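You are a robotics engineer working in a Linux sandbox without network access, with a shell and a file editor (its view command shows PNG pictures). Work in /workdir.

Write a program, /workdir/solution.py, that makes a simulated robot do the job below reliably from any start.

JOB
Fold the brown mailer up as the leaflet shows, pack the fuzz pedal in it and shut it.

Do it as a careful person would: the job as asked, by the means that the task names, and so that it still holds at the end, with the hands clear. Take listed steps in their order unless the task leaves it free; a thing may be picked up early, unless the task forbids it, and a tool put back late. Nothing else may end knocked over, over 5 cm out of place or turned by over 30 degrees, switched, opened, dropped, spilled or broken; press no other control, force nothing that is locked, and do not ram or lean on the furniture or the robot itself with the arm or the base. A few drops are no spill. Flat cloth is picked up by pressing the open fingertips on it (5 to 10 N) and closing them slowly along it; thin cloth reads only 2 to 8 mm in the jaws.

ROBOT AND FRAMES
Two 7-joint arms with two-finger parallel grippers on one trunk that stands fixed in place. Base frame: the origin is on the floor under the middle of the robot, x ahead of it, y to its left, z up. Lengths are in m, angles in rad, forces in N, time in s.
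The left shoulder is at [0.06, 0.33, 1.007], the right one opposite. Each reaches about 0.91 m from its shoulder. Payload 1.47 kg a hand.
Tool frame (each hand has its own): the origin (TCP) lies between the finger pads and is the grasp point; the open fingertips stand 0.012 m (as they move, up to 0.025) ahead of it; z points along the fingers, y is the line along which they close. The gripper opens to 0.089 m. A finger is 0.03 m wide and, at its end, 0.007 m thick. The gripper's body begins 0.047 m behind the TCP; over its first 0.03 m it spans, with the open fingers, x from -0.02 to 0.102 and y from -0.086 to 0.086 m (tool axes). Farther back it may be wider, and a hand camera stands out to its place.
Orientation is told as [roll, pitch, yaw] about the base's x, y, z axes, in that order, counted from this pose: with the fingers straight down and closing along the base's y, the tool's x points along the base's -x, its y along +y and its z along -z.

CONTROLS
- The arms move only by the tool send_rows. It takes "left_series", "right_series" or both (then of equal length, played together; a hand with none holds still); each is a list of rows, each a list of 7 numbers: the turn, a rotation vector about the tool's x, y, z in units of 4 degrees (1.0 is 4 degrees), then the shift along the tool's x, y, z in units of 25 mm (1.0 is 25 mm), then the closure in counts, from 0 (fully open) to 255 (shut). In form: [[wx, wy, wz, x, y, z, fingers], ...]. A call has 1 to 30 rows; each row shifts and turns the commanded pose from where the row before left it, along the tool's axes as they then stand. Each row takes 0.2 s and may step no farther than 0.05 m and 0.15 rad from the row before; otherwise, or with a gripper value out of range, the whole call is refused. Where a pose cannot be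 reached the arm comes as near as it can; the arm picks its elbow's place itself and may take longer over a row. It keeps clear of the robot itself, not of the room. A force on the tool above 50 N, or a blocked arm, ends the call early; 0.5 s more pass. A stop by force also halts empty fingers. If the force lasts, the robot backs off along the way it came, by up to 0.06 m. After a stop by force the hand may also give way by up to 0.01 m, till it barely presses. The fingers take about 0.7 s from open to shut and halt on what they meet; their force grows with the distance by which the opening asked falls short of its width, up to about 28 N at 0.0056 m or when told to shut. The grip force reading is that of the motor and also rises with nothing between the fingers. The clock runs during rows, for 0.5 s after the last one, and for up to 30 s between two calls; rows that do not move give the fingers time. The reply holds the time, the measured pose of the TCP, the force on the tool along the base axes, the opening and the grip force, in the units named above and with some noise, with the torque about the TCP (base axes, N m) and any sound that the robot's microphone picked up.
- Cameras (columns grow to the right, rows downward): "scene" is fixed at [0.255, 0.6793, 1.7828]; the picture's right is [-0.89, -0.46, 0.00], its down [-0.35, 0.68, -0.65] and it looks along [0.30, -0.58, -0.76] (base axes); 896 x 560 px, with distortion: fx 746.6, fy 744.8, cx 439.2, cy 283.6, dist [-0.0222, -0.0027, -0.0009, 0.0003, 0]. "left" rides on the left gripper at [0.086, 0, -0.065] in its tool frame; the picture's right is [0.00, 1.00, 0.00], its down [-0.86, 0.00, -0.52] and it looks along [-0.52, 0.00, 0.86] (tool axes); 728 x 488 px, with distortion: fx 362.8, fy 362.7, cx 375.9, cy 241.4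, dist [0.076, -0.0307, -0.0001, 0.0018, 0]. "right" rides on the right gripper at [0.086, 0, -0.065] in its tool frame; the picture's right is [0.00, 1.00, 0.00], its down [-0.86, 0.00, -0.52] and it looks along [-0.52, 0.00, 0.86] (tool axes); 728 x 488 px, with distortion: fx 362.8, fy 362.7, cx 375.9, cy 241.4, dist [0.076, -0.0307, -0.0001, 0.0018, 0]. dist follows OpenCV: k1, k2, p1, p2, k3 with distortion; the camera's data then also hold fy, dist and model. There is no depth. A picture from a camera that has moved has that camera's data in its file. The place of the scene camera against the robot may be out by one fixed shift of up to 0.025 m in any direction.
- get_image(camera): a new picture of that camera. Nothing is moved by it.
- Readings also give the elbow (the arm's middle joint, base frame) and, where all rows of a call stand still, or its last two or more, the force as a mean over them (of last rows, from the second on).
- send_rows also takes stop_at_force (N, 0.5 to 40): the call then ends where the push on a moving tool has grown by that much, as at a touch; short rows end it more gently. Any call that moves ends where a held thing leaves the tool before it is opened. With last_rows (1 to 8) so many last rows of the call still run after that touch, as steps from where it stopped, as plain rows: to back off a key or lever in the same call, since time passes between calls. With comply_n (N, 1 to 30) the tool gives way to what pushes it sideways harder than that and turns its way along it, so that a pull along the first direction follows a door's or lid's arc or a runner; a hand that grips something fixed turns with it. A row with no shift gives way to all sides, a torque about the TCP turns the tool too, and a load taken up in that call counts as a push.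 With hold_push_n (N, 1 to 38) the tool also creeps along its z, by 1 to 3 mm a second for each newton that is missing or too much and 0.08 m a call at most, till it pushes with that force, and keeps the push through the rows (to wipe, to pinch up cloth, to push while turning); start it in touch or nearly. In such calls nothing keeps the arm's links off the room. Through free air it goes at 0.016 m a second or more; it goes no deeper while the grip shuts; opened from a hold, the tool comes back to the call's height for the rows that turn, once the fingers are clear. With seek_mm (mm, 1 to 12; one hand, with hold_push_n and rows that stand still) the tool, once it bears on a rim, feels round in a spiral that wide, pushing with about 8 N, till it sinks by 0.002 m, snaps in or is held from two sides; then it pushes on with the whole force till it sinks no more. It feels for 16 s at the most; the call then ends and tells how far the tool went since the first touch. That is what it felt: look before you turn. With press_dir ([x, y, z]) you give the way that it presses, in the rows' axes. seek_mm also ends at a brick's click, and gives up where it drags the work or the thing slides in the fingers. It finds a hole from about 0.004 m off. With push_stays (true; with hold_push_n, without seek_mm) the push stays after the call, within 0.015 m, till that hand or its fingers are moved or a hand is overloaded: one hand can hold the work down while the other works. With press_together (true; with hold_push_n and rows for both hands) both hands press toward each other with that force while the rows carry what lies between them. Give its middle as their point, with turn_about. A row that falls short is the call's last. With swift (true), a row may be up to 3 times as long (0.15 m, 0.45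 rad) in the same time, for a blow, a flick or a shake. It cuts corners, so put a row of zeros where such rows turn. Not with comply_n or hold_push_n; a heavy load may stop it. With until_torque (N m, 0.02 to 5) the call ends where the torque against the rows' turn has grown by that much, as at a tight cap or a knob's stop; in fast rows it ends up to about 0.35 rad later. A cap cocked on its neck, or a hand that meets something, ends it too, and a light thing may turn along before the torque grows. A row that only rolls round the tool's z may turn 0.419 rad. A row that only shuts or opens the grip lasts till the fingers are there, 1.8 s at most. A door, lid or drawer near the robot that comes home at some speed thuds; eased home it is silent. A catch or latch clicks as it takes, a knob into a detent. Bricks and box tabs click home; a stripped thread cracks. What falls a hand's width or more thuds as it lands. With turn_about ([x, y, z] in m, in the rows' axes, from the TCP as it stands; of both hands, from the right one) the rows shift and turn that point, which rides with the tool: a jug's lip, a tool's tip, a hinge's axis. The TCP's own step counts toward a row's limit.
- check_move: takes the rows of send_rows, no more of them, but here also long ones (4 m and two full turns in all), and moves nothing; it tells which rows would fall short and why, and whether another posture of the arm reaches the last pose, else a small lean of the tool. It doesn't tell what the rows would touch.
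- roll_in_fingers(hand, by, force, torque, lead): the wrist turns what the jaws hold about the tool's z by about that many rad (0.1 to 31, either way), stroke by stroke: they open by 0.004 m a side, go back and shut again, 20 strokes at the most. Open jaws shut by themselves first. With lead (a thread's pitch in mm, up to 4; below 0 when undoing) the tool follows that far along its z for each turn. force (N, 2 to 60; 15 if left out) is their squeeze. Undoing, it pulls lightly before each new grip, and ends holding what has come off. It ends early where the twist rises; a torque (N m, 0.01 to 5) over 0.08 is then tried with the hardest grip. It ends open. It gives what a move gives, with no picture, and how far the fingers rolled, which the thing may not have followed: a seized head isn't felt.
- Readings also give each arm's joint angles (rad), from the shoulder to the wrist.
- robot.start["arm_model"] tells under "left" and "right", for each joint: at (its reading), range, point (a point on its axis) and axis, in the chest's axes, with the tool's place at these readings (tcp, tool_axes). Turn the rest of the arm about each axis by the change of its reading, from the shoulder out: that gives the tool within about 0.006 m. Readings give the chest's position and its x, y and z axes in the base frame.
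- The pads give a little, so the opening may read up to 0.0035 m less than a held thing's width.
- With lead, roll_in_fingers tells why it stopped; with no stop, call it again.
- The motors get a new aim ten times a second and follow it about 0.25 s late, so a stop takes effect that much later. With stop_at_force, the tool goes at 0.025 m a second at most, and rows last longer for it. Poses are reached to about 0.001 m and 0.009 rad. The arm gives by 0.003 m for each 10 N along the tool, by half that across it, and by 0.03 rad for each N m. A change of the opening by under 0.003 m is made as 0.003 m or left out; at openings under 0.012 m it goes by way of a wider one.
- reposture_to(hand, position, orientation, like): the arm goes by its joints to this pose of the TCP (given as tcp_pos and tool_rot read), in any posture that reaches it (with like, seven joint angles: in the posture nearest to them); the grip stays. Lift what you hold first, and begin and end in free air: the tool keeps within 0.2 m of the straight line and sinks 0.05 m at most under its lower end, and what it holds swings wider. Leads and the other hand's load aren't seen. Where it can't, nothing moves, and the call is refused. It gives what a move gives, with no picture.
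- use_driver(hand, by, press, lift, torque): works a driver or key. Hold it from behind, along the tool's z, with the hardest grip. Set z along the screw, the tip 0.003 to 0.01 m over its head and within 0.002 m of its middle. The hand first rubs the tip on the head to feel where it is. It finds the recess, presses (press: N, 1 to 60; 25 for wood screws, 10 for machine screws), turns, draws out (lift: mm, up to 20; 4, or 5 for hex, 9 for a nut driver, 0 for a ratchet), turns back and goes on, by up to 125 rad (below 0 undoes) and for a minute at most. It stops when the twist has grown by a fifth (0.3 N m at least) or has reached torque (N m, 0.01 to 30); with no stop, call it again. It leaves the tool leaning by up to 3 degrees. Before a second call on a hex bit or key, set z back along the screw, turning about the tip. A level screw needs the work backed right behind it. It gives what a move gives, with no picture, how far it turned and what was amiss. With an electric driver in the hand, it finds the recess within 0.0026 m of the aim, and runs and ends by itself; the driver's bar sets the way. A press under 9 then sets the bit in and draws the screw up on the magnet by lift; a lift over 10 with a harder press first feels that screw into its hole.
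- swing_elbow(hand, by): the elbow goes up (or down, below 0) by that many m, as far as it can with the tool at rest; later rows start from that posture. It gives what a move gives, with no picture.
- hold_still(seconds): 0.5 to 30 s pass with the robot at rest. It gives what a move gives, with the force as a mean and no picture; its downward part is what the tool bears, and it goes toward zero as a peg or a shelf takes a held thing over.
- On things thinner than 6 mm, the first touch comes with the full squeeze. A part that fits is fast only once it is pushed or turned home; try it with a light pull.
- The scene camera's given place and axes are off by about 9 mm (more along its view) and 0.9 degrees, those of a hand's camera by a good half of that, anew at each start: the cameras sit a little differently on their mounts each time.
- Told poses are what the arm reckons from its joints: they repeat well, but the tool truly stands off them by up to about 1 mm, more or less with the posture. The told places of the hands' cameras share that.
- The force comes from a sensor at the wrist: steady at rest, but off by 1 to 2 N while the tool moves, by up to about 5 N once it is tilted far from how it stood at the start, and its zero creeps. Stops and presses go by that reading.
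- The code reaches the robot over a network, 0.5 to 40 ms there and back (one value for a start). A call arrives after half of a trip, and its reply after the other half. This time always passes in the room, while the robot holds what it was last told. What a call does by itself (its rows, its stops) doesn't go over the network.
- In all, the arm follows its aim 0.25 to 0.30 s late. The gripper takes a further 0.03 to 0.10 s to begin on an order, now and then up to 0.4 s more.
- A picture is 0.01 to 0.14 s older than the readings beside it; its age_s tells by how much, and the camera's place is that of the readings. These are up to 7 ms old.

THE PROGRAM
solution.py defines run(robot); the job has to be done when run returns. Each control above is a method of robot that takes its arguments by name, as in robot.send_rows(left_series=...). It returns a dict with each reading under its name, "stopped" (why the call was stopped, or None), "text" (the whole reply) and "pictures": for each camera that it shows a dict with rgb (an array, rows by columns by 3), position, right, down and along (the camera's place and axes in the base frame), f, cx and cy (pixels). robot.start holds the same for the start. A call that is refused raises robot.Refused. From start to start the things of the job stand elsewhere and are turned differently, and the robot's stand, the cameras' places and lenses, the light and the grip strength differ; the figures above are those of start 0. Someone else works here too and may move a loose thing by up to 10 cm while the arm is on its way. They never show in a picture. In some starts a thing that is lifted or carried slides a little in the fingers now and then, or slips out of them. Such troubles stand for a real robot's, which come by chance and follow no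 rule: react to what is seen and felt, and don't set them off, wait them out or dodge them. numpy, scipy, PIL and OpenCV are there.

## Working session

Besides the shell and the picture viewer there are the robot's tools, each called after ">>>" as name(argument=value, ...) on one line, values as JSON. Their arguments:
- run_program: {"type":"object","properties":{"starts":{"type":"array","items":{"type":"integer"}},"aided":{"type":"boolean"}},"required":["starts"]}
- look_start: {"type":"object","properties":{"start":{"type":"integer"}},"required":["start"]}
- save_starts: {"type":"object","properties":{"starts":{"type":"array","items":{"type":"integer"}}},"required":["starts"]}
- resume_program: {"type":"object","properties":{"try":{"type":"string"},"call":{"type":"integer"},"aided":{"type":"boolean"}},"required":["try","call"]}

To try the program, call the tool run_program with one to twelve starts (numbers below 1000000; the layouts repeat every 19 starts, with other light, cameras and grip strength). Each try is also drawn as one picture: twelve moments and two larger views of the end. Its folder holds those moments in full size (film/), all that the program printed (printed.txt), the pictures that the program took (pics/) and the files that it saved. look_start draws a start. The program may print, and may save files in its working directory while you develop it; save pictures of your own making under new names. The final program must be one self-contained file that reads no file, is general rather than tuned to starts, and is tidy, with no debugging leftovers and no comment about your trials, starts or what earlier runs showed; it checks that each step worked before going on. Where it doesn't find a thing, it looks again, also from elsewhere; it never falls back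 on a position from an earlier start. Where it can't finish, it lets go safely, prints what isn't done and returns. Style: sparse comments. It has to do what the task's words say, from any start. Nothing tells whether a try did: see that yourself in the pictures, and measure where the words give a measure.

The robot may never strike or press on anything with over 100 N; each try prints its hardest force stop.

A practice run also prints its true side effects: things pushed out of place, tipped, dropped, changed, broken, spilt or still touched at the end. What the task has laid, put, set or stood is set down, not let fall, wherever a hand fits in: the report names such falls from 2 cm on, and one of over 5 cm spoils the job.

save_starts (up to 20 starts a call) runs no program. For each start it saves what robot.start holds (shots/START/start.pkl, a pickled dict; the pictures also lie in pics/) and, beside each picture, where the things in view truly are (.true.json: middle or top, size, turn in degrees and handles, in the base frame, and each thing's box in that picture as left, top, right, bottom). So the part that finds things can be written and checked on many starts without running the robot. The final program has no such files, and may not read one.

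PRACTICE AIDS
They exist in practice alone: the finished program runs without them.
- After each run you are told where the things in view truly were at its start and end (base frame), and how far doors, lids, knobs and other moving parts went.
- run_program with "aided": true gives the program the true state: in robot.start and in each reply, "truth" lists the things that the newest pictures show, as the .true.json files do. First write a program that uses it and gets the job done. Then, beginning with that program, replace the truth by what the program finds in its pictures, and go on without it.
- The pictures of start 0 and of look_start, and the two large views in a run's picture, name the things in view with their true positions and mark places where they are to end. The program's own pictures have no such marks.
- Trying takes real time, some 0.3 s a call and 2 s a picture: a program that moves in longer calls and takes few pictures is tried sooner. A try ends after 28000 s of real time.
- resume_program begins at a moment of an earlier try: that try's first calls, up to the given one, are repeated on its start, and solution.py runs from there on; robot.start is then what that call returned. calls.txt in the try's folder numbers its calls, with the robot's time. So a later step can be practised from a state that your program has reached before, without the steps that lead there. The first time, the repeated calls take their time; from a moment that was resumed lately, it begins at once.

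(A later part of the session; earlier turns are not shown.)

```bash
cd /workdir; cat src/d_job.py
```

```text
FINGER = np.array([(x, s * np.interp(d, [0, 2, 9, 12], [4.5, 6, 6, 12]), -d)
                   for d in range(46) for x in (-15, 15) for s in (-1, 1)])


def behind(hinge, out, up, length, angle, R, lap):
    """Place of the shut fingertips where they bear on the back of a flap that stands at this angle."""
    along, back = out * cos(angle) + up * sin(angle), out * sin(angle) - up * cos(angle)
    z, finger = R[:, 2], FINGER @ R.T
    if z @ back > 0:
        away = unit(np.cross(np.cross(along, back), z))
        away *= np.sign(away @ (back + along))
        return hinge + length * along + lap * z + 1.5 * back - away * (finger[FINGER[:, 2] == -round(lap)] @ away).min()
    over = finger @ along <= lap
    return hinge + (length - lap) * along + back * (1.5 - (finger[over] @ back).min())


def upward(angle):
    """Direction of the lid, or of its tuck flap, at this angle forward from upright."""
    return vec(0, -sin(angle), cos(angle))


LID_HINGE = vec(0, 44, 56.5)


class Job:
    def __init__(self, robot):
        self.bot = Bot(robot)
        self.eyes = Eyes(self.bot)
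        self.box, self.fold = None, {}

    def see(self, *sides):
        self.box, self.fold = self.eyes.mailer(self, sides)

    # Moves that the steps share

    def parked(self, side, R, width=0):
        return self.box.at((200 * side, 10, 195)), upright(R), width

    def reach(self, side, pose, back=50, via=()):
        self.bot.move(side, *self.bot.round_way(side, self.parked(side, pose[1], pose[2])), *via, backed(pose, back))
        if back:
            self.bot.move(side, pose, speed=0.08)

    def withdraw(self, side, back=50, via=()):
        pose = backed(self.bot.aim[side], back)
        self.bot.move(side, pose, speed=0.1)
        self.bot.move(side, *via, self.parked(side, pose[1], pose[2]))

    def press(self, side, u, v, R, z=3, deep=8, width=0):
        z -= (FINGER @ R.T)[:, 2].min()
        self.bot.move(side, self.box.tool((u, v, z + 12), R, width), speed=0.1)
        self.bot.move(side, self.box.tool((u, v, z - deep), R, width), speed=0.04, rest=2)

    def hold_down(self, side, u, v, R):
        self.reach(side, self.box.tool((u, v, 60), R), back=0)
        self.press(side, u, v, R)

    def let_up(self, side):
        self.bot.move(side, raised(self.bot.aim[side], 25), speed=0.06)
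        self.withdraw(side, 70)

    def wall_pose(self, side, angle, width=0, box=None, height=28):
        tip = vec(30 * side, -44 - height * cos(angle), 1.5 + height * sin(angle))
        return (box or self.box).tool(tip, turn(X, 90 - angle) @ lean(25 * side, 0, side * X), width)

    def pinch(self, side, width=34, height=28):
        self.reach(side, self.wall_pose(side, self.fold['front'], width, height=height), back=70)
        self.bot.move(side, self.wall_pose(side, self.fold['front'], height=height), speed=0.02, rest=4)
        if not 0.8 < self.bot.width(side) < 5:
            raise Trouble('the front wall is not in the fingers')

    def unpinch(self, side, width=24):
        self.bot.grip(side, width)
        self.withdraw(side, 70)

    def sweep(self, side, hinge, out, inward, R, end, radius):
        """Pushes a small flap round its hinge with the fingertips, and lets it spring back."""
        def pose(a):
            along, back = out * cos(a) + inward * sin(a), out * sin(a) - inward * cos(a)
            r = radius + np.interp(a, [30, 80], [7, 0])
            return self.box.tool(hinge + r * along + back * (1.5 - (FINGER[:48] @ R.T @ back).min()), R)
        self.reach(side, pose(-20))
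        self.bot.move(side, *map(pose, range(-15, end + 1, 5)), speed=0.06, rest=2)
        self.bot.move(side, *map(pose, range(end, 69, -10)), speed=0.1)
        self.withdraw(side, 60)

    # The steps

    def square_up(self):
        goal = self.eyes.work_place()
        for _ in range(12):
            shift, angle = self.box.local(goal.origin) * (1, 1, 0), wrap(goal.yaw - self.box.yaw)
            miss = goal.local(self.box.origin)
            if abs(miss[0]) < 15 and abs(miss[1]) < 4 and abs(angle) < 3:
                return
            part = min(1, 130 / (norm(shift) + 1), 50 / (abs(angle) + 0.1))
            shift, angle = shift * part, angle * part
            spot = vec(0, 25, 0) - 0.3 * shift * (1, 0.8, 0)
            spot[1] = max(spot[1], 10)
            shift = shift + turn(Z, angle) @ spot - spot
            side = LEFT if self.box.at(spot)[1] > 0.02 else RIGHT
            table = Frame(self.box.at(spot), turn(Z, -90))
            end = table.local(self.box.at(spot + shift / 0.7))
            def pose(t, z):
                return table.tool(end * t + z * Z, turn(Z, angle / 0.45 * (t - 0.5)) @ lean(0, 0, Y), OPEN)
            self.bot.move(side, *self.bot.round_way(side, pose(0, 150)), pose(0, 15))
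            self.bot.move(side, pose(0, -1.5), speed=0.04, rest=1)
            self.bot.move(side, *[pose(t, -1.5) for t in np.linspace(0.2, 1, 5)], speed=0.06, rate=0.5, rest=1)
            self.bot.move(side, pose(1, 15), speed=0.04)
            self.bot.move(side, pose(1, 200))
            self.see(side)
            self.bot.move(side, self.eyes.aside(side))
        raise Trouble("the blank could not be slid to the table's edge")

    def crease_back(self):
        """The front is lifted from the table's edge while the back wall is held down, so the lid ends raised."""
        self.hold_down(LEFT, -30, 78, lean(-35, 18, Y))
        box, R = self.box, lean(0, -30, X)
        def pose(a):
            return box.tool(behind(vec(0, 44, 1.5), -Y, Z, 143.5, a, R, 18), R)
        self.reach(RIGHT, box.tool((0, -135, 30), R), back=0, via=[box.tool((20, -70, 130), lean(0, -10, X))])
        self.bot.move(RIGHT, box.tool((0, -130, -22), R), pose(-3), speed=0.1)
        self.bot.move(RIGHT, *map(pose, range(0, 91, 5)), speed=0.1, rest=2)
        self.bot.move(RIGHT, *map(pose, range(85, 29, -5)), speed=0.15)
        R = lean(20, 0, X)
        self.bot.move(RIGHT, box.tool((0, -115, 90), lean(0, -20, X)), box.tool((20, -100, 150), lean(10, -5, X)),
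                      box.tool((70, -10, 150), R))
        self.let_up(LEFT)
        self.bot.move(RIGHT, box.tool((45, 18, 60), R))
        self.press(RIGHT, 45, 18, R, deep=4)

    def fold_front(self):
        self.hold_down(LEFT, -45, 20, lean(-40, 0, -Y))
        self.let_up(RIGHT)
        self.see(RIGHT)
        box = self.box
        def pose(a):
            R = lean(np.interp(a, [80, 110], [0, 10]), np.interp(a, [80, 110], [-30, -25]), X)
            return box.tool(behind(vec(15, -44, 1.5), -Y, Z, 55.5, a, R, 14), R)
        R = lean(0, -30, X)
        self.reach(RIGHT, box.tool((15, -128, 30), R), back=0, via=[box.tool((35, -70, 130), lean(0, -10, X))])
        self.bot.move(RIGHT, box.tool((15, -123, -22), R), pose(-8), speed=0.1)
        self.bot.move(RIGHT, *map(pose, range(-5, 151, 5)), speed=0.06, rest=2)
        self.bot.move(RIGHT, *map(pose, range(145, 59, -10)), speed=0.1)
        self.withdraw(RIGHT, 20, via=[box.tool((40, -80, 130), lean(10, -10, X))])

    def fold_back(self):
        R = lean(-40, 0, -Y)
        self.bot.move(LEFT, self.box.tool((-45, 20, 20), R), speed=0.06)
        self.bot.move(LEFT, self.box.tool((-120, -5, 50), R), speed=0.1)
        self.press(LEFT, -120, -5, R)
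        self.see(RIGHT)
        box, R, start = self.box, lean(25, 0, X), round(self.fold['back'])
        def pose(a):
            return box.tool(behind(vec(0, 44, 1.5), Y, Z, 186, a, R, 22), R)
        first = pose(start - 6)
        clear = first[0] + 0.015 * box.R[:, 1], *first[1:]
        self.reach(RIGHT, first, back=0, via=[backed(clear, 70), clear])
        self.bot.move(RIGHT, *map(pose, range(start, 146, 5)), pose(148), speed=0.1, rest=2)
        self.bot.move(RIGHT, *map(pose, range(140, 59, -10)), speed=0.15)
        self.withdraw(RIGHT, 60)

    def bring_in(self):
        self.see(RIGHT)
        self.pinch(RIGHT)
        self.let_up(LEFT)
        goal = self.eyes.work_place()
        self.box = goal.moved((0, max(20, 1000 * (0.44 - goal.origin[0])), 0))
        self.bot.move(RIGHT, self.wall_pose(RIGHT, self.fold['front']), speed=0.06)

    def fold_ears(self, side):
        for end, wall in ((-1, 'front'), (1, 'back')):
            hinge = vec(72 * side, end * (44 + 15 * cos(self.fold[wall])), 15)
            self.sweep(side, hinge, side * X, -end * Y, lean(52 * side, 0, -Y), 150, 27)

    def swap(self, side, **how):
        """The hand on this side takes over the front wall."""
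        self.unpinch(-side)
        self.see(side)
        self.pinch(side, **how)

    def roll(self, side, far):
        box, wall = self.box, self.fold['front']
        tilt = np.degrees(np.arcsin(50 / (far + 194)))
        lifted = box.moved((0, 0, 2), turn(Y, -side * tilt), (-side * far, 0, 0))
        def pose(a):
            R = lean(side * np.interp(a, [40, 90], [35, 20]), 0, -Y)
            return box.tool(behind(vec(75.5 * side, 0, 1.5), side * X, Z, 119, a, R, np.interp(a, [20, 60], [28, 20])), R)
        def jaws(u, z, width):
            return box.tool(((u + width / 2) * side, -3, z), lean(0, -12, -Y), width)
        self.reach(side, box.tool((228 * side, 0, 14), lean(35 * side, 0, -Y)))
        self.bot.move(-side, self.wall_pose(-side, wall, box=lifted), speed=0.05, rest=2)
        self.bot.move(side, pose(20), speed=0.08)
        self.bot.move(-side, self.wall_pose(-side, wall), speed=0.04, rest=1)
        self.bot.move(side, *map(pose, range(25, 61, 5)), speed=0.08)
        self.bot.move(-side, self.wall_pose(-side, 90), speed=0.03, rate=0.3)
        self.fold['front'] = 90
        self.bot.move(side, *map(pose, range(65, 96, 5)), speed=0.08, rest=1)
        self.bot.move(side, box.tool((62 * side, -3, 100), lean(15 * side, -12, -Y)), jaws(45, 88, 0), speed=0.05)
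        self.bot.move(side, *[jaws(45, 88, w) for w in range(5, 51, 5)], rest=2)
        self.bot.move(side, jaws(38, 72, 50), jaws(38, 57, 50), jaws(40, 45, 50), jaws(42, 35, 48), speed=0.03, rest=1)
        self.bot.move(side, jaws(48, 25, 38), jaws(56, 22, 26), jaws(62, 22, 16), jaws(72.5, 22, 0), speed=0.012, rest=4)
        width = self.bot.width(side)
        self.bot.move(side, jaws(60, 22, 25), rest=3)
        self.bot.move(side, jaws(60, 72, 25), speed=0.1)
        if not 7 < width < 11.5:
            raise Trouble(f'the {HAND[side]} wall is not rolled over')
        self.seat(side)

    def seat(self, side):
        """Presses the rolled wall down, so that its tab goes home in the slot."""
        def top(z):
            return self.box.tool((72 * side, 0, z), lean(15 * side, -5, -Y))
        self.bot.move(side, top(72), rest=3)
        self.bot.move(side, top(51), speed=0.02, rest=2)
        self.withdraw(side, 40)

    def square_back(self, side):
        box, R = self.box, lean(25 * side, 0, side * X)
        def pose(a):
            return box.tool(behind(vec(25 * side, 44, 1.5), Y, Z, 186, a, R, 22), R)
        self.reach(side, pose(58), via=[box.tool((150 * side, 150, 215), R)])
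        self.bot.move(side, *map(pose, range(60, 101, 5)), speed=0.06, rest=2)
        self.bot.move(side, *map(pose, range(95, 69, -5)), speed=0.1)
        self.withdraw(side, 50)

    def open_lid(self, side):
        box = self.box
        def pose(a):
            R = lean(20 * side, np.interp(a, [0, 60], [-15, -5]), -Y)
            length = np.interp(a, [20, 60], [131, 105])
            return box.tool(behind(LID_HINGE + 25 * side * X, -Y, Z, length, 90 + a, R, 20), R)
        self.reach(side, pose(-25), back=30)
        self.bot.move(side, *map(pose, range(-20, 91, 5)), speed=0.08, rest=2)
        self.bot.move(side, *map(pose, range(90, 29, -10)), speed=0.1)
        self.withdraw(side, 60)

    def pack(self):
        side, pedal = RIGHT, self.eyes.pedal()
        if abs(wrap(pedal.yaw + 60)) > 90:
            pedal = pedal.moved((0, 0, 0), turn(Z, 180))
        R = lean(0, 0, X)
        self.bot.move(side, *self.bot.round_way(side, pedal.tool((0, 0, 150), R, 70)), pedal.tool((0, 0, 70), R, 70))
        self.bot.move(side, pedal.tool((0, 0, 16), R, 70), speed=0.06)
        self.bot.move(side, pedal.tool((0, 0, 16), R, 46), rest=2)
        p, Rw, _ = self.bot.aim[side]
        self.bot.move(side, (p, Rw, 0), rest=3)
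        def inside(z, width=0):
            return (*self.box.tool((0, -2, z), R, 46)[:2], width)
        beside = self.box.tool((140, -2, 95), R, 46)[:2] + (0,)
        self.bot.move(side, raised(self.bot.aim[side], 20), speed=0.05, carrying=True)
        self.bot.move(side, beside, inside(95), speed=0.1, carrying=True)
        self.bot.move(side, inside(30), speed=0.05, carrying=True)
        self.bot.move(side, inside(14), speed=0.02, touch=3, carrying=True)
        self.bot.grip(side, 52)
        self.withdraw(side, 90)

    def fold_tuck(self, side):
        box, lid = self.box, self.fold['lid']
        def pose(a, width=0):
            along = upward(lid + a)
            return box.tool(LID_HINGE + 85 * upward(lid) + 27 * along + 44 * side * X, axes(-side * X, -along), width)
        self.reach(side, pose(0, 44), back=60)
        self.bot.move(side, pose(0), speed=0.02, rest=4)
        self.bot.move(side, *map(pose, range(5, 106, 5)), rate=0.5, rest=2)
        self.bot.move(side, *map(pose, range(95, 54, -10)))
        self.bot.grip(side, 24)
        self.withdraw(side, 70)

    def fold_wing(self, side):
        """A fingertip pushes the wing up, then the jaws press it flat against the lid."""
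        box, lid, out = self.box, self.fold['lid'], side * X
        def place(a, give):
            along, inward = upward(lid + give), upward(lid + give + 90)
            return LID_HINGE + 64.5 * out + 36 * along, inward, axes(-sin(80) * out - cos(80) * along, along)
        def push(a):
            hinge, inward, R = place(a, np.interp(a, [0, 20, 50, 85], [0, 24, 24, 12]))
            back = out * sin(a) - inward * cos(a)
            edge = hinge + 28 * (out * cos(a) + inward * sin(a))
            return box.tool(edge + back * (1.5 - (FINGER[:48] @ R.T @ back).min()), R)
        def jaws(a, width=None):
            hinge, inward, R = place(a, np.interp(a, [85, 120], [12, 0]))
            front = 28 * sin(a) - 1.5 * cos(a)
            width = front + np.interp(a, [120, 150], [22, 1.5]) if width is None else width
            return box.tool(hinge + (28 * cos(a) + 1.5 * sin(a) + 2) * out + (front - width / 2) * inward, R, width)
        self.reach(side, push(-25), back=40)
        self.bot.move(side, *map(push, range(-20, 86, 5)), speed=0.06)
        self.bot.move(side, *[jaws(85, w) for w in range(0, 50, 5)], jaws(85), rest=2)
        self.bot.move(side, *map(jaws, range(90, 171, 5)), speed=0.02, rest=2)
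        self.bot.move(side, (*jaws(176)[:2], 0), speed=0.02, rest=4)
        self.bot.move(side, *map(jaws, range(160, 74, -10)), speed=0.04)
        self.withdraw(side, 50)

    def shut(self):
        """The rear finger brings the lid down, while the front one keeps the tuck flap bent in."""
        box, hold = self.box, lean(-14, 0, -X)
        self.reach(LEFT, box.tool((-82, -2, 75), hold, 56))
        self.bot.move(LEFT, box.tool((-82, -2, 50), hold, 56), speed=0.02, rest=2)
        def jaws(rear, across, width):
            R = turn(across, -12) @ axes(np.cross(across, X), X)
            return box.tool(rear + across * width / 2 + 25 * X - 15 * R[:, 0], R, width)
        def pushing(lid, tilt, width):
            across = upward(90 + tilt)
            if lid < 10:
                return jaws(LID_HINGE + 85 * upward(lid) + 11 * upward(180 + tilt) - 1.5 * across, across, width)
            outer = upward(lid - 90)
            rear = LID_HINGE + np.interp(lid, [10, 45], [74, 63]) * upward(lid) + 1.5 * outer
            return jaws(rear + outer * max(0, 6 * across @ outer), across, width)
        def tucking(lid, tuck, radius):
            rear = LID_HINGE + 63 * upward(lid) + 1.5 * upward(lid - 90)
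            front = LID_HINGE + 85 * upward(lid) + radius * upward(lid + tuck) + 1.5 * upward(lid + tuck - 90)
            return jaws(rear, unit(front - rear), norm(front - rear))
        start = round(self.fold['lid'])
        self.reach(RIGHT, pushing(start - 10, 0, 62), back=70)
        self.bot.move(RIGHT, *[pushing(a, 0, np.interp(a, [0, 35], [62, 76])) for a in range(start, 46, 5)], speed=0.08)
        self.bot.move(RIGHT, tucking(47, 40, 42), speed=0.03, rest=2)
        self.bot.move(RIGHT, *[tucking(47, a, np.interp(a, [60, 116], [38, 28])) for a in range(48, 117, 4)], speed=0.02, rest=3)
        self.bot.move(RIGHT, *[tucking(a, 116, np.interp(a, [47, 67], [28, 21])) for a in range(49, 68, 2)], speed=0.02, rest=1)
        self.bot.move(RIGHT, pushing(68, 20, 44), speed=0.02, rest=2)
        self.bot.move(RIGHT, *[pushing(a, np.interp(a, [68, 85], [20, 0]), 44) for a in range(70, 97, 2)], speed=0.02, rest=3)
        self.bot.move(RIGHT, raised(self.bot.aim[RIGHT], 25), speed=0.02)
        self.withdraw(RIGHT, 50)
        self.let_up(LEFT)

    def make_tray(self):
        self.crease_back()
        self.fold_front()
        self.fold_back()
        self.bring_in()
        self.fold_ears(LEFT)
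        self.swap(LEFT)
        self.fold_ears(RIGHT)
        self.roll(RIGHT, 194)
        self.swap(RIGHT)
        self.roll(LEFT, 77)
        self.square_back(LEFT)
        self.open_lid(LEFT)

    def finish(self):
        self.unpinch(RIGHT)
        self.see(RIGHT)
        self.pack()
        self.see(RIGHT)
        self.pinch(RIGHT, width=16, height=41)
        self.fold_tuck(LEFT)
        self.fold_wing(LEFT)
        self.unpinch(RIGHT, 12)
        self.see(LEFT)
        self.pinch(LEFT, width=16, height=41)
        self.fold_wing(RIGHT)
        self.unpinch(LEFT, 12)
        self.see(RIGHT)
        self.shut()
```

```bash
cd /workdir; cat src/x_aid.py src/y_log.py src/z1.py src/z2.py src/z3.py; cat dev/t3.py
```

```text
NAMES = {'front wall': 'front', 'back wall': 'back', 'lid': 'lid', 'tuck flap': 'tuck'}
for n, k in (('left', 'l'), ('right', 'r')):
    NAMES.update({n + ' ' + a: k + b for a, b in (('lid wing', 'W'), ('front ear', 'F'), ('back ear', 'B'), ('outer wall', 'O'), ('wall top', 'T'), ('inner wall', 'I'))})
KNOWN = {}
def note_truth(r):
    t = r.get('truth') or []
    for x in (t['things'] if isinstance(t, dict) else t): KNOWN[x['name']] = x
def true_state():
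    m = KNOWN['brown mailer']
    return Frame((*m['centre'][:2], 0.73), turn(Z, m['yaw'])), {v: KNOWN.get('brown mailer ' + k, {'now': 0})['now'] for k, v in NAMES.items()}
class Eyes:
    EDGE, WY = 0.33, 0.02
    def __init__(s, bot): s.bot = bot
    def mailer(s, job, sides):
        for c in ('scene',): s.bot.robot.get_image(camera=c)
        return true_state()
    def work_place(s): return Frame((s.EDGE + 0.06, s.WY, 0.73), turn(Z, -90))
    def aside(s, side): return vec(0.42, -0.3 * side, 0.97), s.bot.aim[side][1], s.bot.aim[side][2]
    def pedal(s):
        m = KNOWN['fuzz pedal']; return Frame((*m['centre'][:2], 0.73), turn(Z, m['yaw']))


import sys, pickle, json
class Spy:
    """dev only: logs calls, truth changes and joints"""
    def __init__(s, robot):
        s.r = robot; s.start = dict(robot.start); s.n = 0; s.last = {}; s.Refused = robot.Refused; s.fn = None; s.q = []; s.line = []; s.fmax = {}; s.q7 = {}
        if not s.start.get('arm_model'): s.start['arm_model'] = pickle.load(open('/workdir/shots/0/start.pkl', 'rb'))['arm_model']
        note_truth(s.start)
    def step(s):
        f = sys._getframe(2); names = []
        while f:
            if isinstance(f.f_locals.get('self'), Job): names.append(f.f_code.co_name)
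            f = f.f_back
        names = [n for n in names if n not in ('make_tray', 'work', 'attempt', 'finish', '<lambda>')]
        return names[-1] if names else '-'
    def flush(s):
        if s.fn: print(f'{s.n0}-{s.n} {s.fn}:', ' '.join(s.line), '| F', *[f'{h[0]}{v:.0f}' for h, v in s.fmax.items()], 'q7', *[f'{h[0]}{a:.1f}..{b:.1f}' for h, (a, b) in s.q7.items()])
        s.line = []; s.fmax = {}; s.q7 = {}; s.n0 = s.n + 1
    def __getattr__(s, name):
        def call(**k):
            fn = s.step()
            if fn != s.fn: s.flush(); s.fn = fn
            r = getattr(s.r, name)(**k); s.n += 1; note_truth(r)
            ch = []
            if 'brown mailer' in KNOWN:
                for key, v in true_state()[1].items():
                    if abs(v - s.last.get(key, 0)) > 6: ch.append(f'{key[0].upper() if len(key) > 2 else key}{v:.0f}'); s.last[key] = v
                m = KNOWN['brown mailer']; b = np.r_[np.array(m['centre']) * 1000, m['yaw']]
                if np.abs(b - s.last.get('b', 0)).max() > 1.6: ch.append('@%.0f,%.0f,%.0f/%.0f' % tuple(b)); s.last['b'] = b
            if 'fuzz pedal' in KNOWN:
                m = KNOWN['fuzz pedal']; b = np.r_[np.array(m['centre']) * 1000, m['yaw'], m['tilt']]
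                if np.abs(b - s.last.get('p', 0)).max() > 3: ch.append('P%.0f,%.0f,%.0f/%.0f/%.0f' % tuple(b)); s.last['p'] = b
            for h in HAND.values():
                if h + '_series' in k and name == 'send_rows':
                    s.fmax[h] = max(s.fmax.get(h, 0), norm(r[h + '_contact_force'])); q = r[h + '_joint angles'][6]
                    a, b = s.q7.get(h, (q, q)); s.q7[h] = min(a, q), max(b, q)
                    s.q.append((s.n, h, list(r[h + '_tcp_pos']), list(r[h + '_tool_rot']), list(r[h + '_joint angles'])))
            keep = [l for l in r.get('text', '').split('\n') if l and not l.startswith(('left_', 'right_', 'chest', 'time_s', 'left joints allow', 'right joints allow'))]
            if keep and name == 'send_rows': ch.append('<' + ' | '.join(keep)[:170] + '>')
            if ch: s.line.append(f'[{s.n}]' + ','.join(ch))
            return r
        return call
    def done(s):
        s.flush(); json.dump(s.q, open('q.json', 'w'))
def trial(robot, body):
    spy = Spy(robot); job = Job(spy)
    try: body(job)
    except Trouble as e: spy.flush(); spy.fn = None; print('TROUBLE', e)
    spy.done()
def body(j):
    j.see()
    for s in HAND: j.bot.move(s, j.eyes.aside(s))
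    j.see(); j.square_up(); j.make_tray()
def run(robot): trial(robot, body)
def T(j, *keys):
    a = true_state()[1]; print('   ', ' '.join(f'{k}={a[k]:.1f}' for k in keys), np.round(j.bot.force(LEFT), 1), np.round(j.box.local(j.bot.pose(LEFT)[0]), 1), j.bot.state['text'].split('\n')[-1][:100])
def body(j):
    j.see(); j.bot.aim[RIGHT] = (*j.bot.aim[RIGHT][:2], 0); j.bot.aim[LEFT] = (*j.bot.aim[LEFT][:2], 0)
    R = lean(-15, -5, -Y); T(j, 'back', 'lT', 'lI', 'lO')
    j.reach(LEFT, j.box.tool((-72, 0, 66), R))
    for z in (59, 56, 54, 52):
        j.bot.move(LEFT, j.box.tool((-72, 0, z), R), speed=0.02, rest=3); T(j, 'back', 'lT', 'lI', 'lO')
    j.bot.move(LEFT, j.box.tool((-72, 0, 70), R), speed=0.02, rest=3); T(j, 'back', 'lT', 'lI', 'lO')
    j.withdraw(LEFT)
    box, R = j.box, lean(-20, -15, -Y)
    def pose(a): return box.tool(behind(vec(-25, 44, 57), -Y, Z, 131, 90 + a, R, 20), R)
    j.reach(LEFT, pose(-20), back=30)
    for a in (5, 15, 25, 35, 45, 55):
        j.bot.move(LEFT, pose(a - 5), pose(a), speed=0.06, rest=3); T(j, 'back', 'lid', 'lT', 'rT')
    j.see()
def run(robot): trial(robot, body)
def body(j):
    j.see()
    for s in HAND: j.bot.move(s, j.eyes.aside(s))
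    j.pinch(RIGHT); j.open_lid(LEFT); j.finish(); j.see()
def run(robot): trial(robot, body)
import sys,time,os
os.chdir('/tmp')
M={}; exec(open('/workdir/dev/mj.py').read(),M)
G={}; exec(''.join(open(f'/workdir/src/{n}.py').read() for n in ('a_base','d_job','x_aid','y_log','z3')),G)
A={'front wall':(90,75,142),'back wall':(90,70,137),'lid':(2,2,10)}
for n in ('left','right'): A.update({n+' front ear':(90,78,148),n+' back ear':(90,78,148),n+' outer wall':(90,45,90),n+' wall top':(88,50,99),n+' inner wall':(92,55,109)})
t=time.time(); r=M['Fake'](x=0.44,y=0.02,angles=A); G['run'](r); print(time.time()-t); r.snap('end'); r.save()
```

```bash
cd /workdir; cat dev/mj.py; ls runs runs/034_start0; cat runs/034_start0/calls.txt | tail -30
```

```text
"""rough offline stand-in: python dev/mj.py prog.py"""
import numpy as np, mujoco, pickle, cv2, sys
from scipy.spatial.transform import Rotation as Rot
exec(open('/workdir/dev/core.py').read()); exec(open('/workdir/dev/kin.py').read())
EAR=[(0,-25),(41,-25),(41,10),(15,26),(0,26)]
WING=[(0,3),(14,5),(28,12),(39,24),(46.5,40),(46.5,63),(12,79),(0,79)]
GRIPPED=('front wall','tuck flap','pedal')
rect=lambda a,b,c,d:[(a,c),(b,c),(b,d),(a,d)]
def panels():
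    P={'front wall':('floor',(0,-44),(-1,0),[rect(-73.3,73.3,-99.5,-45.5)],147),'back wall':('floor',(0,44),(1,0),[rect(-73.3,73.3,45.5,99)],147),
       'lid':('back wall',(0,99),(1,0),[rect(-66,66,100,184)],132),'tuck flap':('lid',(0,184),(1,0),[[(-61,185),(61,185),(61,212),(55,225),(43,230),(-43,230),(-55,225),(-61,212)]],122)}
    for s,n in((1,'right'),(-1,'left')):
        m=lambda poly:[(s*u,v) for u,v in poly]; ax=(0,-s)
        P[n+' outer wall']=('floor',(75.5*s,0),ax,[m(rect(76,131,-45.7,45.7))],88)
        P[n+' wall top']=(n+' outer wall',(131*s,0),ax,[m(rect(131,137.2,-44,44))],88)
        P[n+' inner wall']=(n+' wall top',(137.2*s,0),ax,[m([(137.2,-41.5),(191,-38.5),(191,38.5),(137.2,41.5)]),m(rect(191,194.3,-9,9))],83)
        P[n+' front ear']=('front wall',(72.3*s,-70),ax,[m([(72.5+a,-72.5-b) for a,b in EAR])],50)
        P[n+' back ear']=('back wall',(72.3*s,70),ax,[m([(72.5+a,72.5+b) for a,b in EAR])],50)
        P[n+' lid wing']=('lid',(64.5*s,140),ax,[m([(64.5+a,99+b) for a,b in WING])],76)
    return P
FLOOR=[rect(-67.5,67.5,-44,44)]+[rect(*sorted((s*67.5,s*75.5)),*sorted((t*10.5,t*44))) for s in(1,-1) for t in(1,-1)]+[rect(*sorted((s*71.5,s*75.5)),-10.5,10.5) for s in(1,-1)]
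def build(x,y,yaw,edge,pedal):
    P=panels(); meshes=[]
    def mesh(name,pts): meshes.append(f'<mesh name="m{len(meshes)}" vertex="{" ".join("%.5f"%(c/1000) for p in pts for c in p)}"/>'); return f'<geom name="{name}#{len(meshes)}" type="mesh" mesh="m{len(meshes)-1}" '
    def geoms(n,polys,o): return ''.join(mesh(n,[(u-o[0],v-o[1],z) for u,v in p for z in(-1.5,1.5)])+'density="150"/>' for p in polys)
    def kids(n,o): return ''.join(f'<body name="{k}" pos="{(h[0]-o[0])/1000} {(h[1]-o[1])/1000} 0"><joint name="{k}" axis="{a[0]} {a[1]} 0" armature="2e-5" damping="0.002" frictionloss="{w*0.00008}"/>'+geoms(k,g,h)+kids(k,h)+'</body>' for k,(p,h,a,g,w) in P.items() if p==n)
    box=f'<body name="floor" pos="{x} {y} 0.7316" euler="0 0 {yaw}"><freejoint/>'+geoms('floor',FLOOR,(0,0))+kids('floor',(0,0))+'</body>'
    hands=eq=act=''
    for i,h in enumerate(HANDS):
        c=f'contype="{2<<i}" conaffinity="{1|(4>>i)}" mass="0.05"/>'
        cube=lambda n,x0,x1,y0,y1,d0,d1: mesh(h+' '+n,[(x,y,24.4-d) for x in(x0,x1) for y in(y0,y1) for d in(d0,d1)])+c
        prof=lambda n,s,pts: mesh(h+' '+n,[(x,s*y,24.4-d) for x in(-15,15) for y,d in pts])+c
        f=''.join(f'<body name="{h}{s}"><joint name="{h}{s}" type="slide" axis="0 {s} 0" damping="30" armature="0.3"/>'+prof('tip',s,[(0,0),(4.5,0),(6,2),(6,40),(0,40)])+prof('finger',s,[(1,9),(6,9),(12,12),(12,48),(1,48)])+prof('LINK',s,[(10,46),(14,46),(48,62),(48,75),(10,75)])+'</body>' for s in(1,-1))
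        hands+=f'<body name="{h}" pos="0.4 {0.3-0.6*i} 1.1"><freejoint name="{h}"/><inertial pos="0 0 0" mass="1" diaginertia="0.01 0.01 0.01"/>'+cube('BODY',-27,27,-55,55,72,130)+cube('WRIST',-38,38,-42,42,130,300)+cube('BOX',-60,-27,-18,18,110,155)+cube('CAM',72,108,-17,17,90,125)+cube('CAMARM',27,80,-8,8,125,160)+f+'</body>'
        eq+=f'<joint joint1="{h}1" joint2="{h}-1"/><exclude body1="{h}1" body2="{h}-1"/>'
        act+=f'<position name="{h}" joint="{h}1" kp="10000" forcerange="-56 56"/>'
    ex=''.join('<exclude'+e.split('/>')[0]+'/>' for e in eq.split('<exclude')[1:]); eq=''.join('<joint'+e.split('/>')[0]+' solref="0.004 1"/>' for e in eq.split('<joint')[1:])
    eq+=''.join(f'<weld name="{h} {k}" body1="{h}" body2="{k}" active="false" solref="0.004 1" solimp="0.995 0.999 0.001" torquescale="0.05"/>' for h in HANDS for k in GRIPPED)
    return mujoco.MjModel.from_xml_string(f'''<mujoco><option timestep="0.002" integrator="implicitfast" cone="elliptic" impratio="3"><flag multiccd="enable"/></option><default><geom friction="0.4" solref="0.005 1" solimp="0.97 0.995 0.001"/></default><asset>{"".join(meshes)}</asset><worldbody>
    <geom name="table#" type="box" size="0.4 0.6 0.02" pos="{edge+0.4} 0.2 0.71"/>{box}
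    <body name="pedal" pos="{pedal[0]} {pedal[1]} 0.7456" euler="0 0 {pedal[2]}"><freejoint/><geom name="pedal#" type="box" size="0.046 0.022 0.0155" mass="0.15" friction="0.7"/></body>{hands}</worldbody><contact>{ex}</contact><equality>{eq}</equality><actuator>{act}</actuator></mujoco>'''),P
def seg(a,b,c,d):
    t=np.linspace(0,1,8)[:,None]; return np.linalg.norm((a+t*(b-a))[:,None]-(c+t*(d-c))[None],axis=2).min()
class Fake:
    class Refused(Exception): pass
    def __init__(s,x=0.39,y=-0.03,yaw=-90,edge=0.33,pedal=(0.633,-0.2,-163),angles={},noise=0,seed=0,start=0):
        s.m,s.P=build(x,y,yaw,edge,pedal); s.d=mujoco.MjData(s.m); m,d=s.m,s.d
        st=pickle.load(open(f'/workdir/shots/{start}/start.pkl','rb')); s.st0={k:st[k] for k in('arm_model','chest position')}
        s.arm={h:Arm(st['arm_model'][h],np.array(st['chest position'])) for h in HANDS}; s.q={h:np.array(st[h+'_joint angles']) for h in HANDS}
        s.cmd={h:[np.array(st[h+'_tcp_pos']),rot_of(st[h+'_tool_rot']),0] for h in HANDS}
        s.j=np.array([m.joint(k).id for k in s.P]); s.a=m.jnt_qposadr[s.j]; s.My=np.array([p[4] for p in s.P.values()])*0.0012
        s.lock=set(); s.ix={k:i for i,k in enumerate(s.P)}; s.peak=np.zeros(len(s.j)); s.set=np.zeros(len(s.j)); s.rng=np.random.default_rng(seed); s.noise=noise
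        for i,k in enumerate(s.P):
            if k in angles: a=angles[k]; a=a if isinstance(a,tuple) else (a,a,2*abs(a)); d.qpos[s.a[i]]=rad(a[0]); s.set[i]=rad(a[1]); s.peak[i]=rad(a[2])
        for h in HANDS:
            a=m.jnt_qposadr[m.joint(h).id]; p,R,g=s.cmd[h]; d.qpos[a:a+3]=p; d.qpos[a+3:a+7]=np.roll(Rot.from_matrix(R).as_quat(),1)
            for t in(1,-1): d.qpos[m.jnt_qposadr[m.joint(f'{h}{t}').id]]=0.0444
            va=m.jnt_dofadr[m.joint(h).id]; m.dof_damping[va:va+3]=120; m.dof_damping[va+3:va+6]=1.5
        s.names=[m.geom(i).name.split('#')[0] for i in range(m.ngeom)]; s.F={}; s.hits={}; s.quiet=False; s.frames=[]
        mujoco.mj_forward(m,d); s.run({},0.5); s.start=s.reply()
    def width(s,h): return 2*s.d.qpos[s.m.jnt_qposadr[s.m.joint(h+'1').id]]
    def shift(s,h): w=max(s.width(h),0)*1000; return (24.4-(12.3+np.sqrt(55.0**2-(w/2-9)**2)-42.04))/1000
    def pose(s,h): b=s.d.body(h); R=b.xmat.reshape(3,3).copy(); return b.xpos+R[:,2]*s.shift(h),R
    def run(s,goal,T):
        m,d=s.m,s.d; n=int(T/0.004); c0={h:list(s.cmd[h]) for h in HANDS}; rv={h:rotvec(c0[h][1].T@goal[h][1]) for h in goal}
        ids={h:m.body(h).id for h in HANDS}
        for i in range(1,n+1):
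            for k,h in enumerate(HANDS):
                if h in goal: a=np.linalg.norm(rv[h]); s.cmd[h]=[c0[h][0]+(goal[h][0]-c0[h][0])*i/n,c0[h][1]@rodrigues(rv[h]/(a+1e-12),a*i/n),c0[h][2]+np.clip(goal[h][2]-c0[h][2],-i*1.5,i*1.5)]
                p,R,g=s.cmd[h]; b=ids[h]; R0=d.xmat[b].reshape(3,3); e=p-d.xpos[b]-R0[:,2]*s.shift(h); E=R@R0.T
                s.F[h]=-2200*e; d.xfrc_applied[b,:3]=2200*e+vec(0,0,9.81*m.body_subtreemass[b]); d.xfrc_applied[b,3:]=30*0.5*vec(E[2,1]-E[1,2],E[0,2]-E[2,0],E[1,0]-E[0,1])
                d.ctrl[k]=0.0444*(1-g/255) if g<254 else -0.003*(s.width(h)>0.0005)
            th=d.qpos[s.a]; s.peak=np.maximum(s.peak,abs(th)); e=np.maximum(rad(13),0.48*s.peak); s.set=np.clip(s.set,th-e,th+e)
            m.jnt_stiffness[s.j]=s.My*np.interp(s.peak,[1.2,2.4],[1,0.75])/e; m.qpos_spring[s.a]=s.set
            if i%10==0:
                for w in (0,1):
                    if th[w]>rad(87) and any(th[s.ix[n+' inner wall']]+th[s.ix[n+' wall top']]>rad(170) for n in HANDS): s.lock.add(w)
                for z in HANDS:
                    if th[s.ix[z+' inner wall']]+th[s.ix[z+' wall top']]>rad(172) and th[s.ix[z+' outer wall']]>rad(80): s.lock|={s.ix[z+k] for k in (' inner wall',' wall top',' outer wall')}
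            for w in s.lock: m.jnt_stiffness[s.j[w]]=2; m.qpos_spring[s.a[w]]=np.pi/2
            mujoco.mj_step(m,d,2)
            if i%10==0:
                f=np.zeros(6)
                for h in HANDS:
                    for k in GRIPPED:
                        e=m.equality(h+' '+k).id; kb=m.body(k).id
                        on={m.geom_bodyid[c.geom1]+m.geom_bodyid[c.geom2]-kb for c in d.contact[:d.ncon] if kb in(m.geom_bodyid[c.geom1],m.geom_bodyid[c.geom2])}
                        if s.cmd[h][2]<254: d.eq_active[e]=0
                        elif not d.eq_active[e] and {m.body(h+'1').id,m.body(h+'-1').id}<=on and abs(s.width(h)-(0.044 if k=='pedal' else 0.003))<0.0008:
                            A,B=d.body(h),d.body(k); RA=A.xmat.reshape(3,3); RB=B.xmat.reshape(3,3)
                            m.eq_data[e,:3]=RB.T@(A.xpos-B.xpos); m.eq_data[e,3:6]=0; m.eq_data[e,6:10]=np.roll(Rot.from_matrix(RA.T@RB).as_quat(),1); d.eq_active[e]=1
                for c in range(d.ncon):
                    a,b=s.names[d.contact[c].geom1],s.names[d.contact[c].geom2]
                    if not(a.islower() and b.islower()) or ('table' in a and ('tip' in b or 'finger' in b)):
                        mujoco.mj_contactForce(m,d,c,f); s.hits[a+'~'+b]=max(s.hits.get(a+'~'+b,0),f[0])
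    def kin(s,goal):
        for h in goal:
            q,e=s.arm[h].ik(*goal[h][:2],s.q[h],14,0.3); s.q[h]=q
            if e>0.002: s.hits[h+' REACH mm']=max(s.hits.get(h+' REACH mm',0),e*1000)
            if abs(q[6])>4.5: s.hits[h+' Q7']=max(s.hits.get(h+' Q7',0),abs(q[6]))
        L={}
        for h in HANDS:
            p,R,P,A=s.arm[h].fk(s.q[h]); L[h]=[(P[3],P[5]),(P[5],p-0.25*R[:,2]),(p-0.25*R[:,2],p-0.14*R[:,2])]; w=p-0.25*R[:,2]
            if h in goal and np.linalg.norm(w-P[1])<0.225: s.hits[h+' FOLDED cm']=max(s.hits.get(h+' FOLDED cm',0),22.5-100*np.linalg.norm(w-P[1]))
        g=min(seg(*a,*b) for a in L['left'] for b in L['right'])
        if g<0.13: s.hits['ARMS within 13, cm']=max(s.hits.get('ARMS within 13, cm',0),13-100*g)
    def truth(s):
        d=s.d; o=[]
        for n,k in(('brown mailer','floor'),('fuzz pedal','pedal')):
            R=d.body(k).xmat.reshape(3,3); o.append({'name':n,'centre':np.round(d.body(k).xpos,4).tolist(),'yaw':np.degrees(np.arctan2(R[1,0],R[0,0])),'tilt':round(np.degrees(np.arccos(min(1,R[2,2]))))})
        e=s.rng.uniform(-1,1,3)*s.noise/1000*vec(1,1,0); o[0]['centre']=(o[0]['centre']+e).round(4).tolist()
        for i,k in enumerate(s.P): o.append({'name':'brown mailer '+k,'now':np.degrees(d.qpos[s.a[i]]),'pivot':d.body(k).xpos+e})
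        return o
    def reply(s,stopped=None):
        r=dict(s.st0,time_s=round(s.d.time,1),stopped=stopped,truth=s.truth(),text='',pictures={})
        for h in HANDS:
            p,R=s.pose(h); r.update({h+'_tcp_pos':p,h+'_tool_rot':rpy_of(R),h+'_contact_force':s.F[h].round(1),h+'_grip_width':round(s.width(h),4),h+'_joint angles':s.q[h],h+'_torque':np.zeros(3)})
        if s.hits and not s.quiet: r['text']='!! '+', '.join(f'{k} {v:.1f}' for k,v in s.hits.items())
        s.hits={}
        return r
    def send_rows(s,left_series=None,right_series=None,stop_at_force=None,**k):
        S={h:r for h,r in zip(HANDS,(left_series,right_series)) if r}; F0=dict(s.F); stop=None
        for i in range(len(next(iter(S.values())))):
            goal={}
            for h,r in S.items():
                r=np.array(r[i]); p,R,g=s.cmd[h]; assert np.linalg.norm(r[3:6])<=2.001 and np.linalg.norm(r[:3])*rad(4)<=0.1501
                goal[h]=(p+R@r[3:6]*0.025,R@turn(r[:3],rad(4)),r[6])
            s.kin(goal)
            if stop_at_force:
                c0={h:list(s.cmd[h]) for h in S}; n=int(max(np.linalg.norm(goal[h][0]-c0[h][0]) for h in S)/0.0008)+1
                for j in range(1,n+1):
                    s.run({h:(c0[h][0]+(goal[h][0]-c0[h][0])*j/n,c0[h][1]@turn(rotvec(c0[h][1].T@goal[h][1]),j/n),goal[h][2]) for h in S},max(0.2/n,0.06))
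                    if max(np.linalg.norm(s.F[h]-F0[h]) for h in S)>stop_at_force+2: stop='stopped in row %d: as much as was asked'%(i+1); break
            else: s.run(goal,0.2)
            if max(np.linalg.norm(s.F[h]) for h in S)>60: stop='force'; s.hits['FORCE STOP']=60
            if stop: break
        s.run({h:tuple(s.cmd[h][:2])+(goal[h][2],) for h in S},0.5)
        if stop:
            for h in S: s.cmd[h][:2]=s.pose(h)
        return s.reply(stop)
    def hold_still(s,seconds): s.run({},seconds); return s.reply()
    def get_image(s,camera): return {'truth':s.truth(),'pictures':{camera:None}}
    def snap(s,tag='',views=((-60,25),(0,0))):
        from scipy.spatial import ConvexHull
        m,d=s.m,s.d; c=d.body('floor').xpos+vec(0,0,0.07); out=[]
        for az,el in views:
            V=turn(Z,rad(az-90))@turn(X,rad(90-el)); im=np.full((300,330,3),255,np.uint8); faces=[]
            for g in range(1,m.ngeom):
                k=m.geom_dataid[g]; v=m.mesh_vert[m.mesh_vertadr[k]:][:m.mesh_vertnum[k]] if k>=0 else np.array([[a,b,e] for a in(-1,1) for b in(-1,1) for e in(-1,1)])*m.geom_size[g]
                w=(v@d.geom_xmat[g].reshape(3,3).T+d.geom_xpos[g]-c)@V; n=s.names[g]
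                hand=n.split()[-1] in('tip','finger') or not n.islower()
                faces.append((w[:,2].mean(),cv2.convexHull(np.int32(w[:,:2]*(900,-900)+(165,170))),((90,60,60) if 'left' in n else (60,60,110)) if hand else (0,120,255) if n=='pedal' else (110,160,200)))
            for z,p,col in sorted(faces,key=lambda f:f[0]):
                ov=im.copy(); cv2.fillPoly(ov,[p],col); im=cv2.addWeighted(ov,0.55,im,0.45,0); cv2.polylines(im,[p],True,(0,0,0),1)
            cv2.putText(im,tag,(3,12),0,0.45,(0,0,255),1); out.append(im)
        s.frames.append(np.hstack(out))
    def save(s,name='/workdir/dbg/mj.png',cols=2):
        f=s.frames+[s.frames[0]*0]*(-len(s.frames)%cols); cv2.imwrite(name,np.vstack([np.hstack(f[i:i+cols]) for i in range(0,len(f),cols)]))
runs:
002_start0
003_start0
004_start0
005_start0
006_start0
007_start0
008_start0
009_start0
010_start0
011_start0
012_start0
013_start0
014_start0
015_start0
016_start0
017_start0
018_start0
019_start0
020_start0
021_start0
022_start0
023_start0
024_start0
025_start0
026_start0
027_start0
028_start0
029_start0
030_start0
031_start0
032_start0
033_start0
034_start0

runs/034_start0:
calls.txt
film
film.png
pics
printed.txt
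q.json
solution.py
141 316.6 s send_rows
142 317.9 s send_rows
143 319.3 s send_rows
144 325.8 s send_rows
145 331.4 s send_rows
146 332.8 s send_rows
147 337.1 s send_rows
148 338.9 s send_rows
149 340.0 s send_rows
150 341.6 s send_rows
151 341.6 s get_image
152 348.2 s send_rows
153 353.3 s send_rows
154 354.7 s send_rows
155 356.2 s send_rows
156 357.6 s send_rows
157 358.9 s send_rows
158 360.3 s send_rows
159 362.5 s send_rows
160 363.6 s send_rows
161 365.0 s send_rows
162 366.9 s send_rows
163 367.9 s send_rows
164 370.1 s send_rows
165 371.6 s send_rows
166 373.2 s send_rows
167 374.7 s send_rows
168 376.3 s send_rows
169 377.9 s send_rows
170 377.9 s get_image
```

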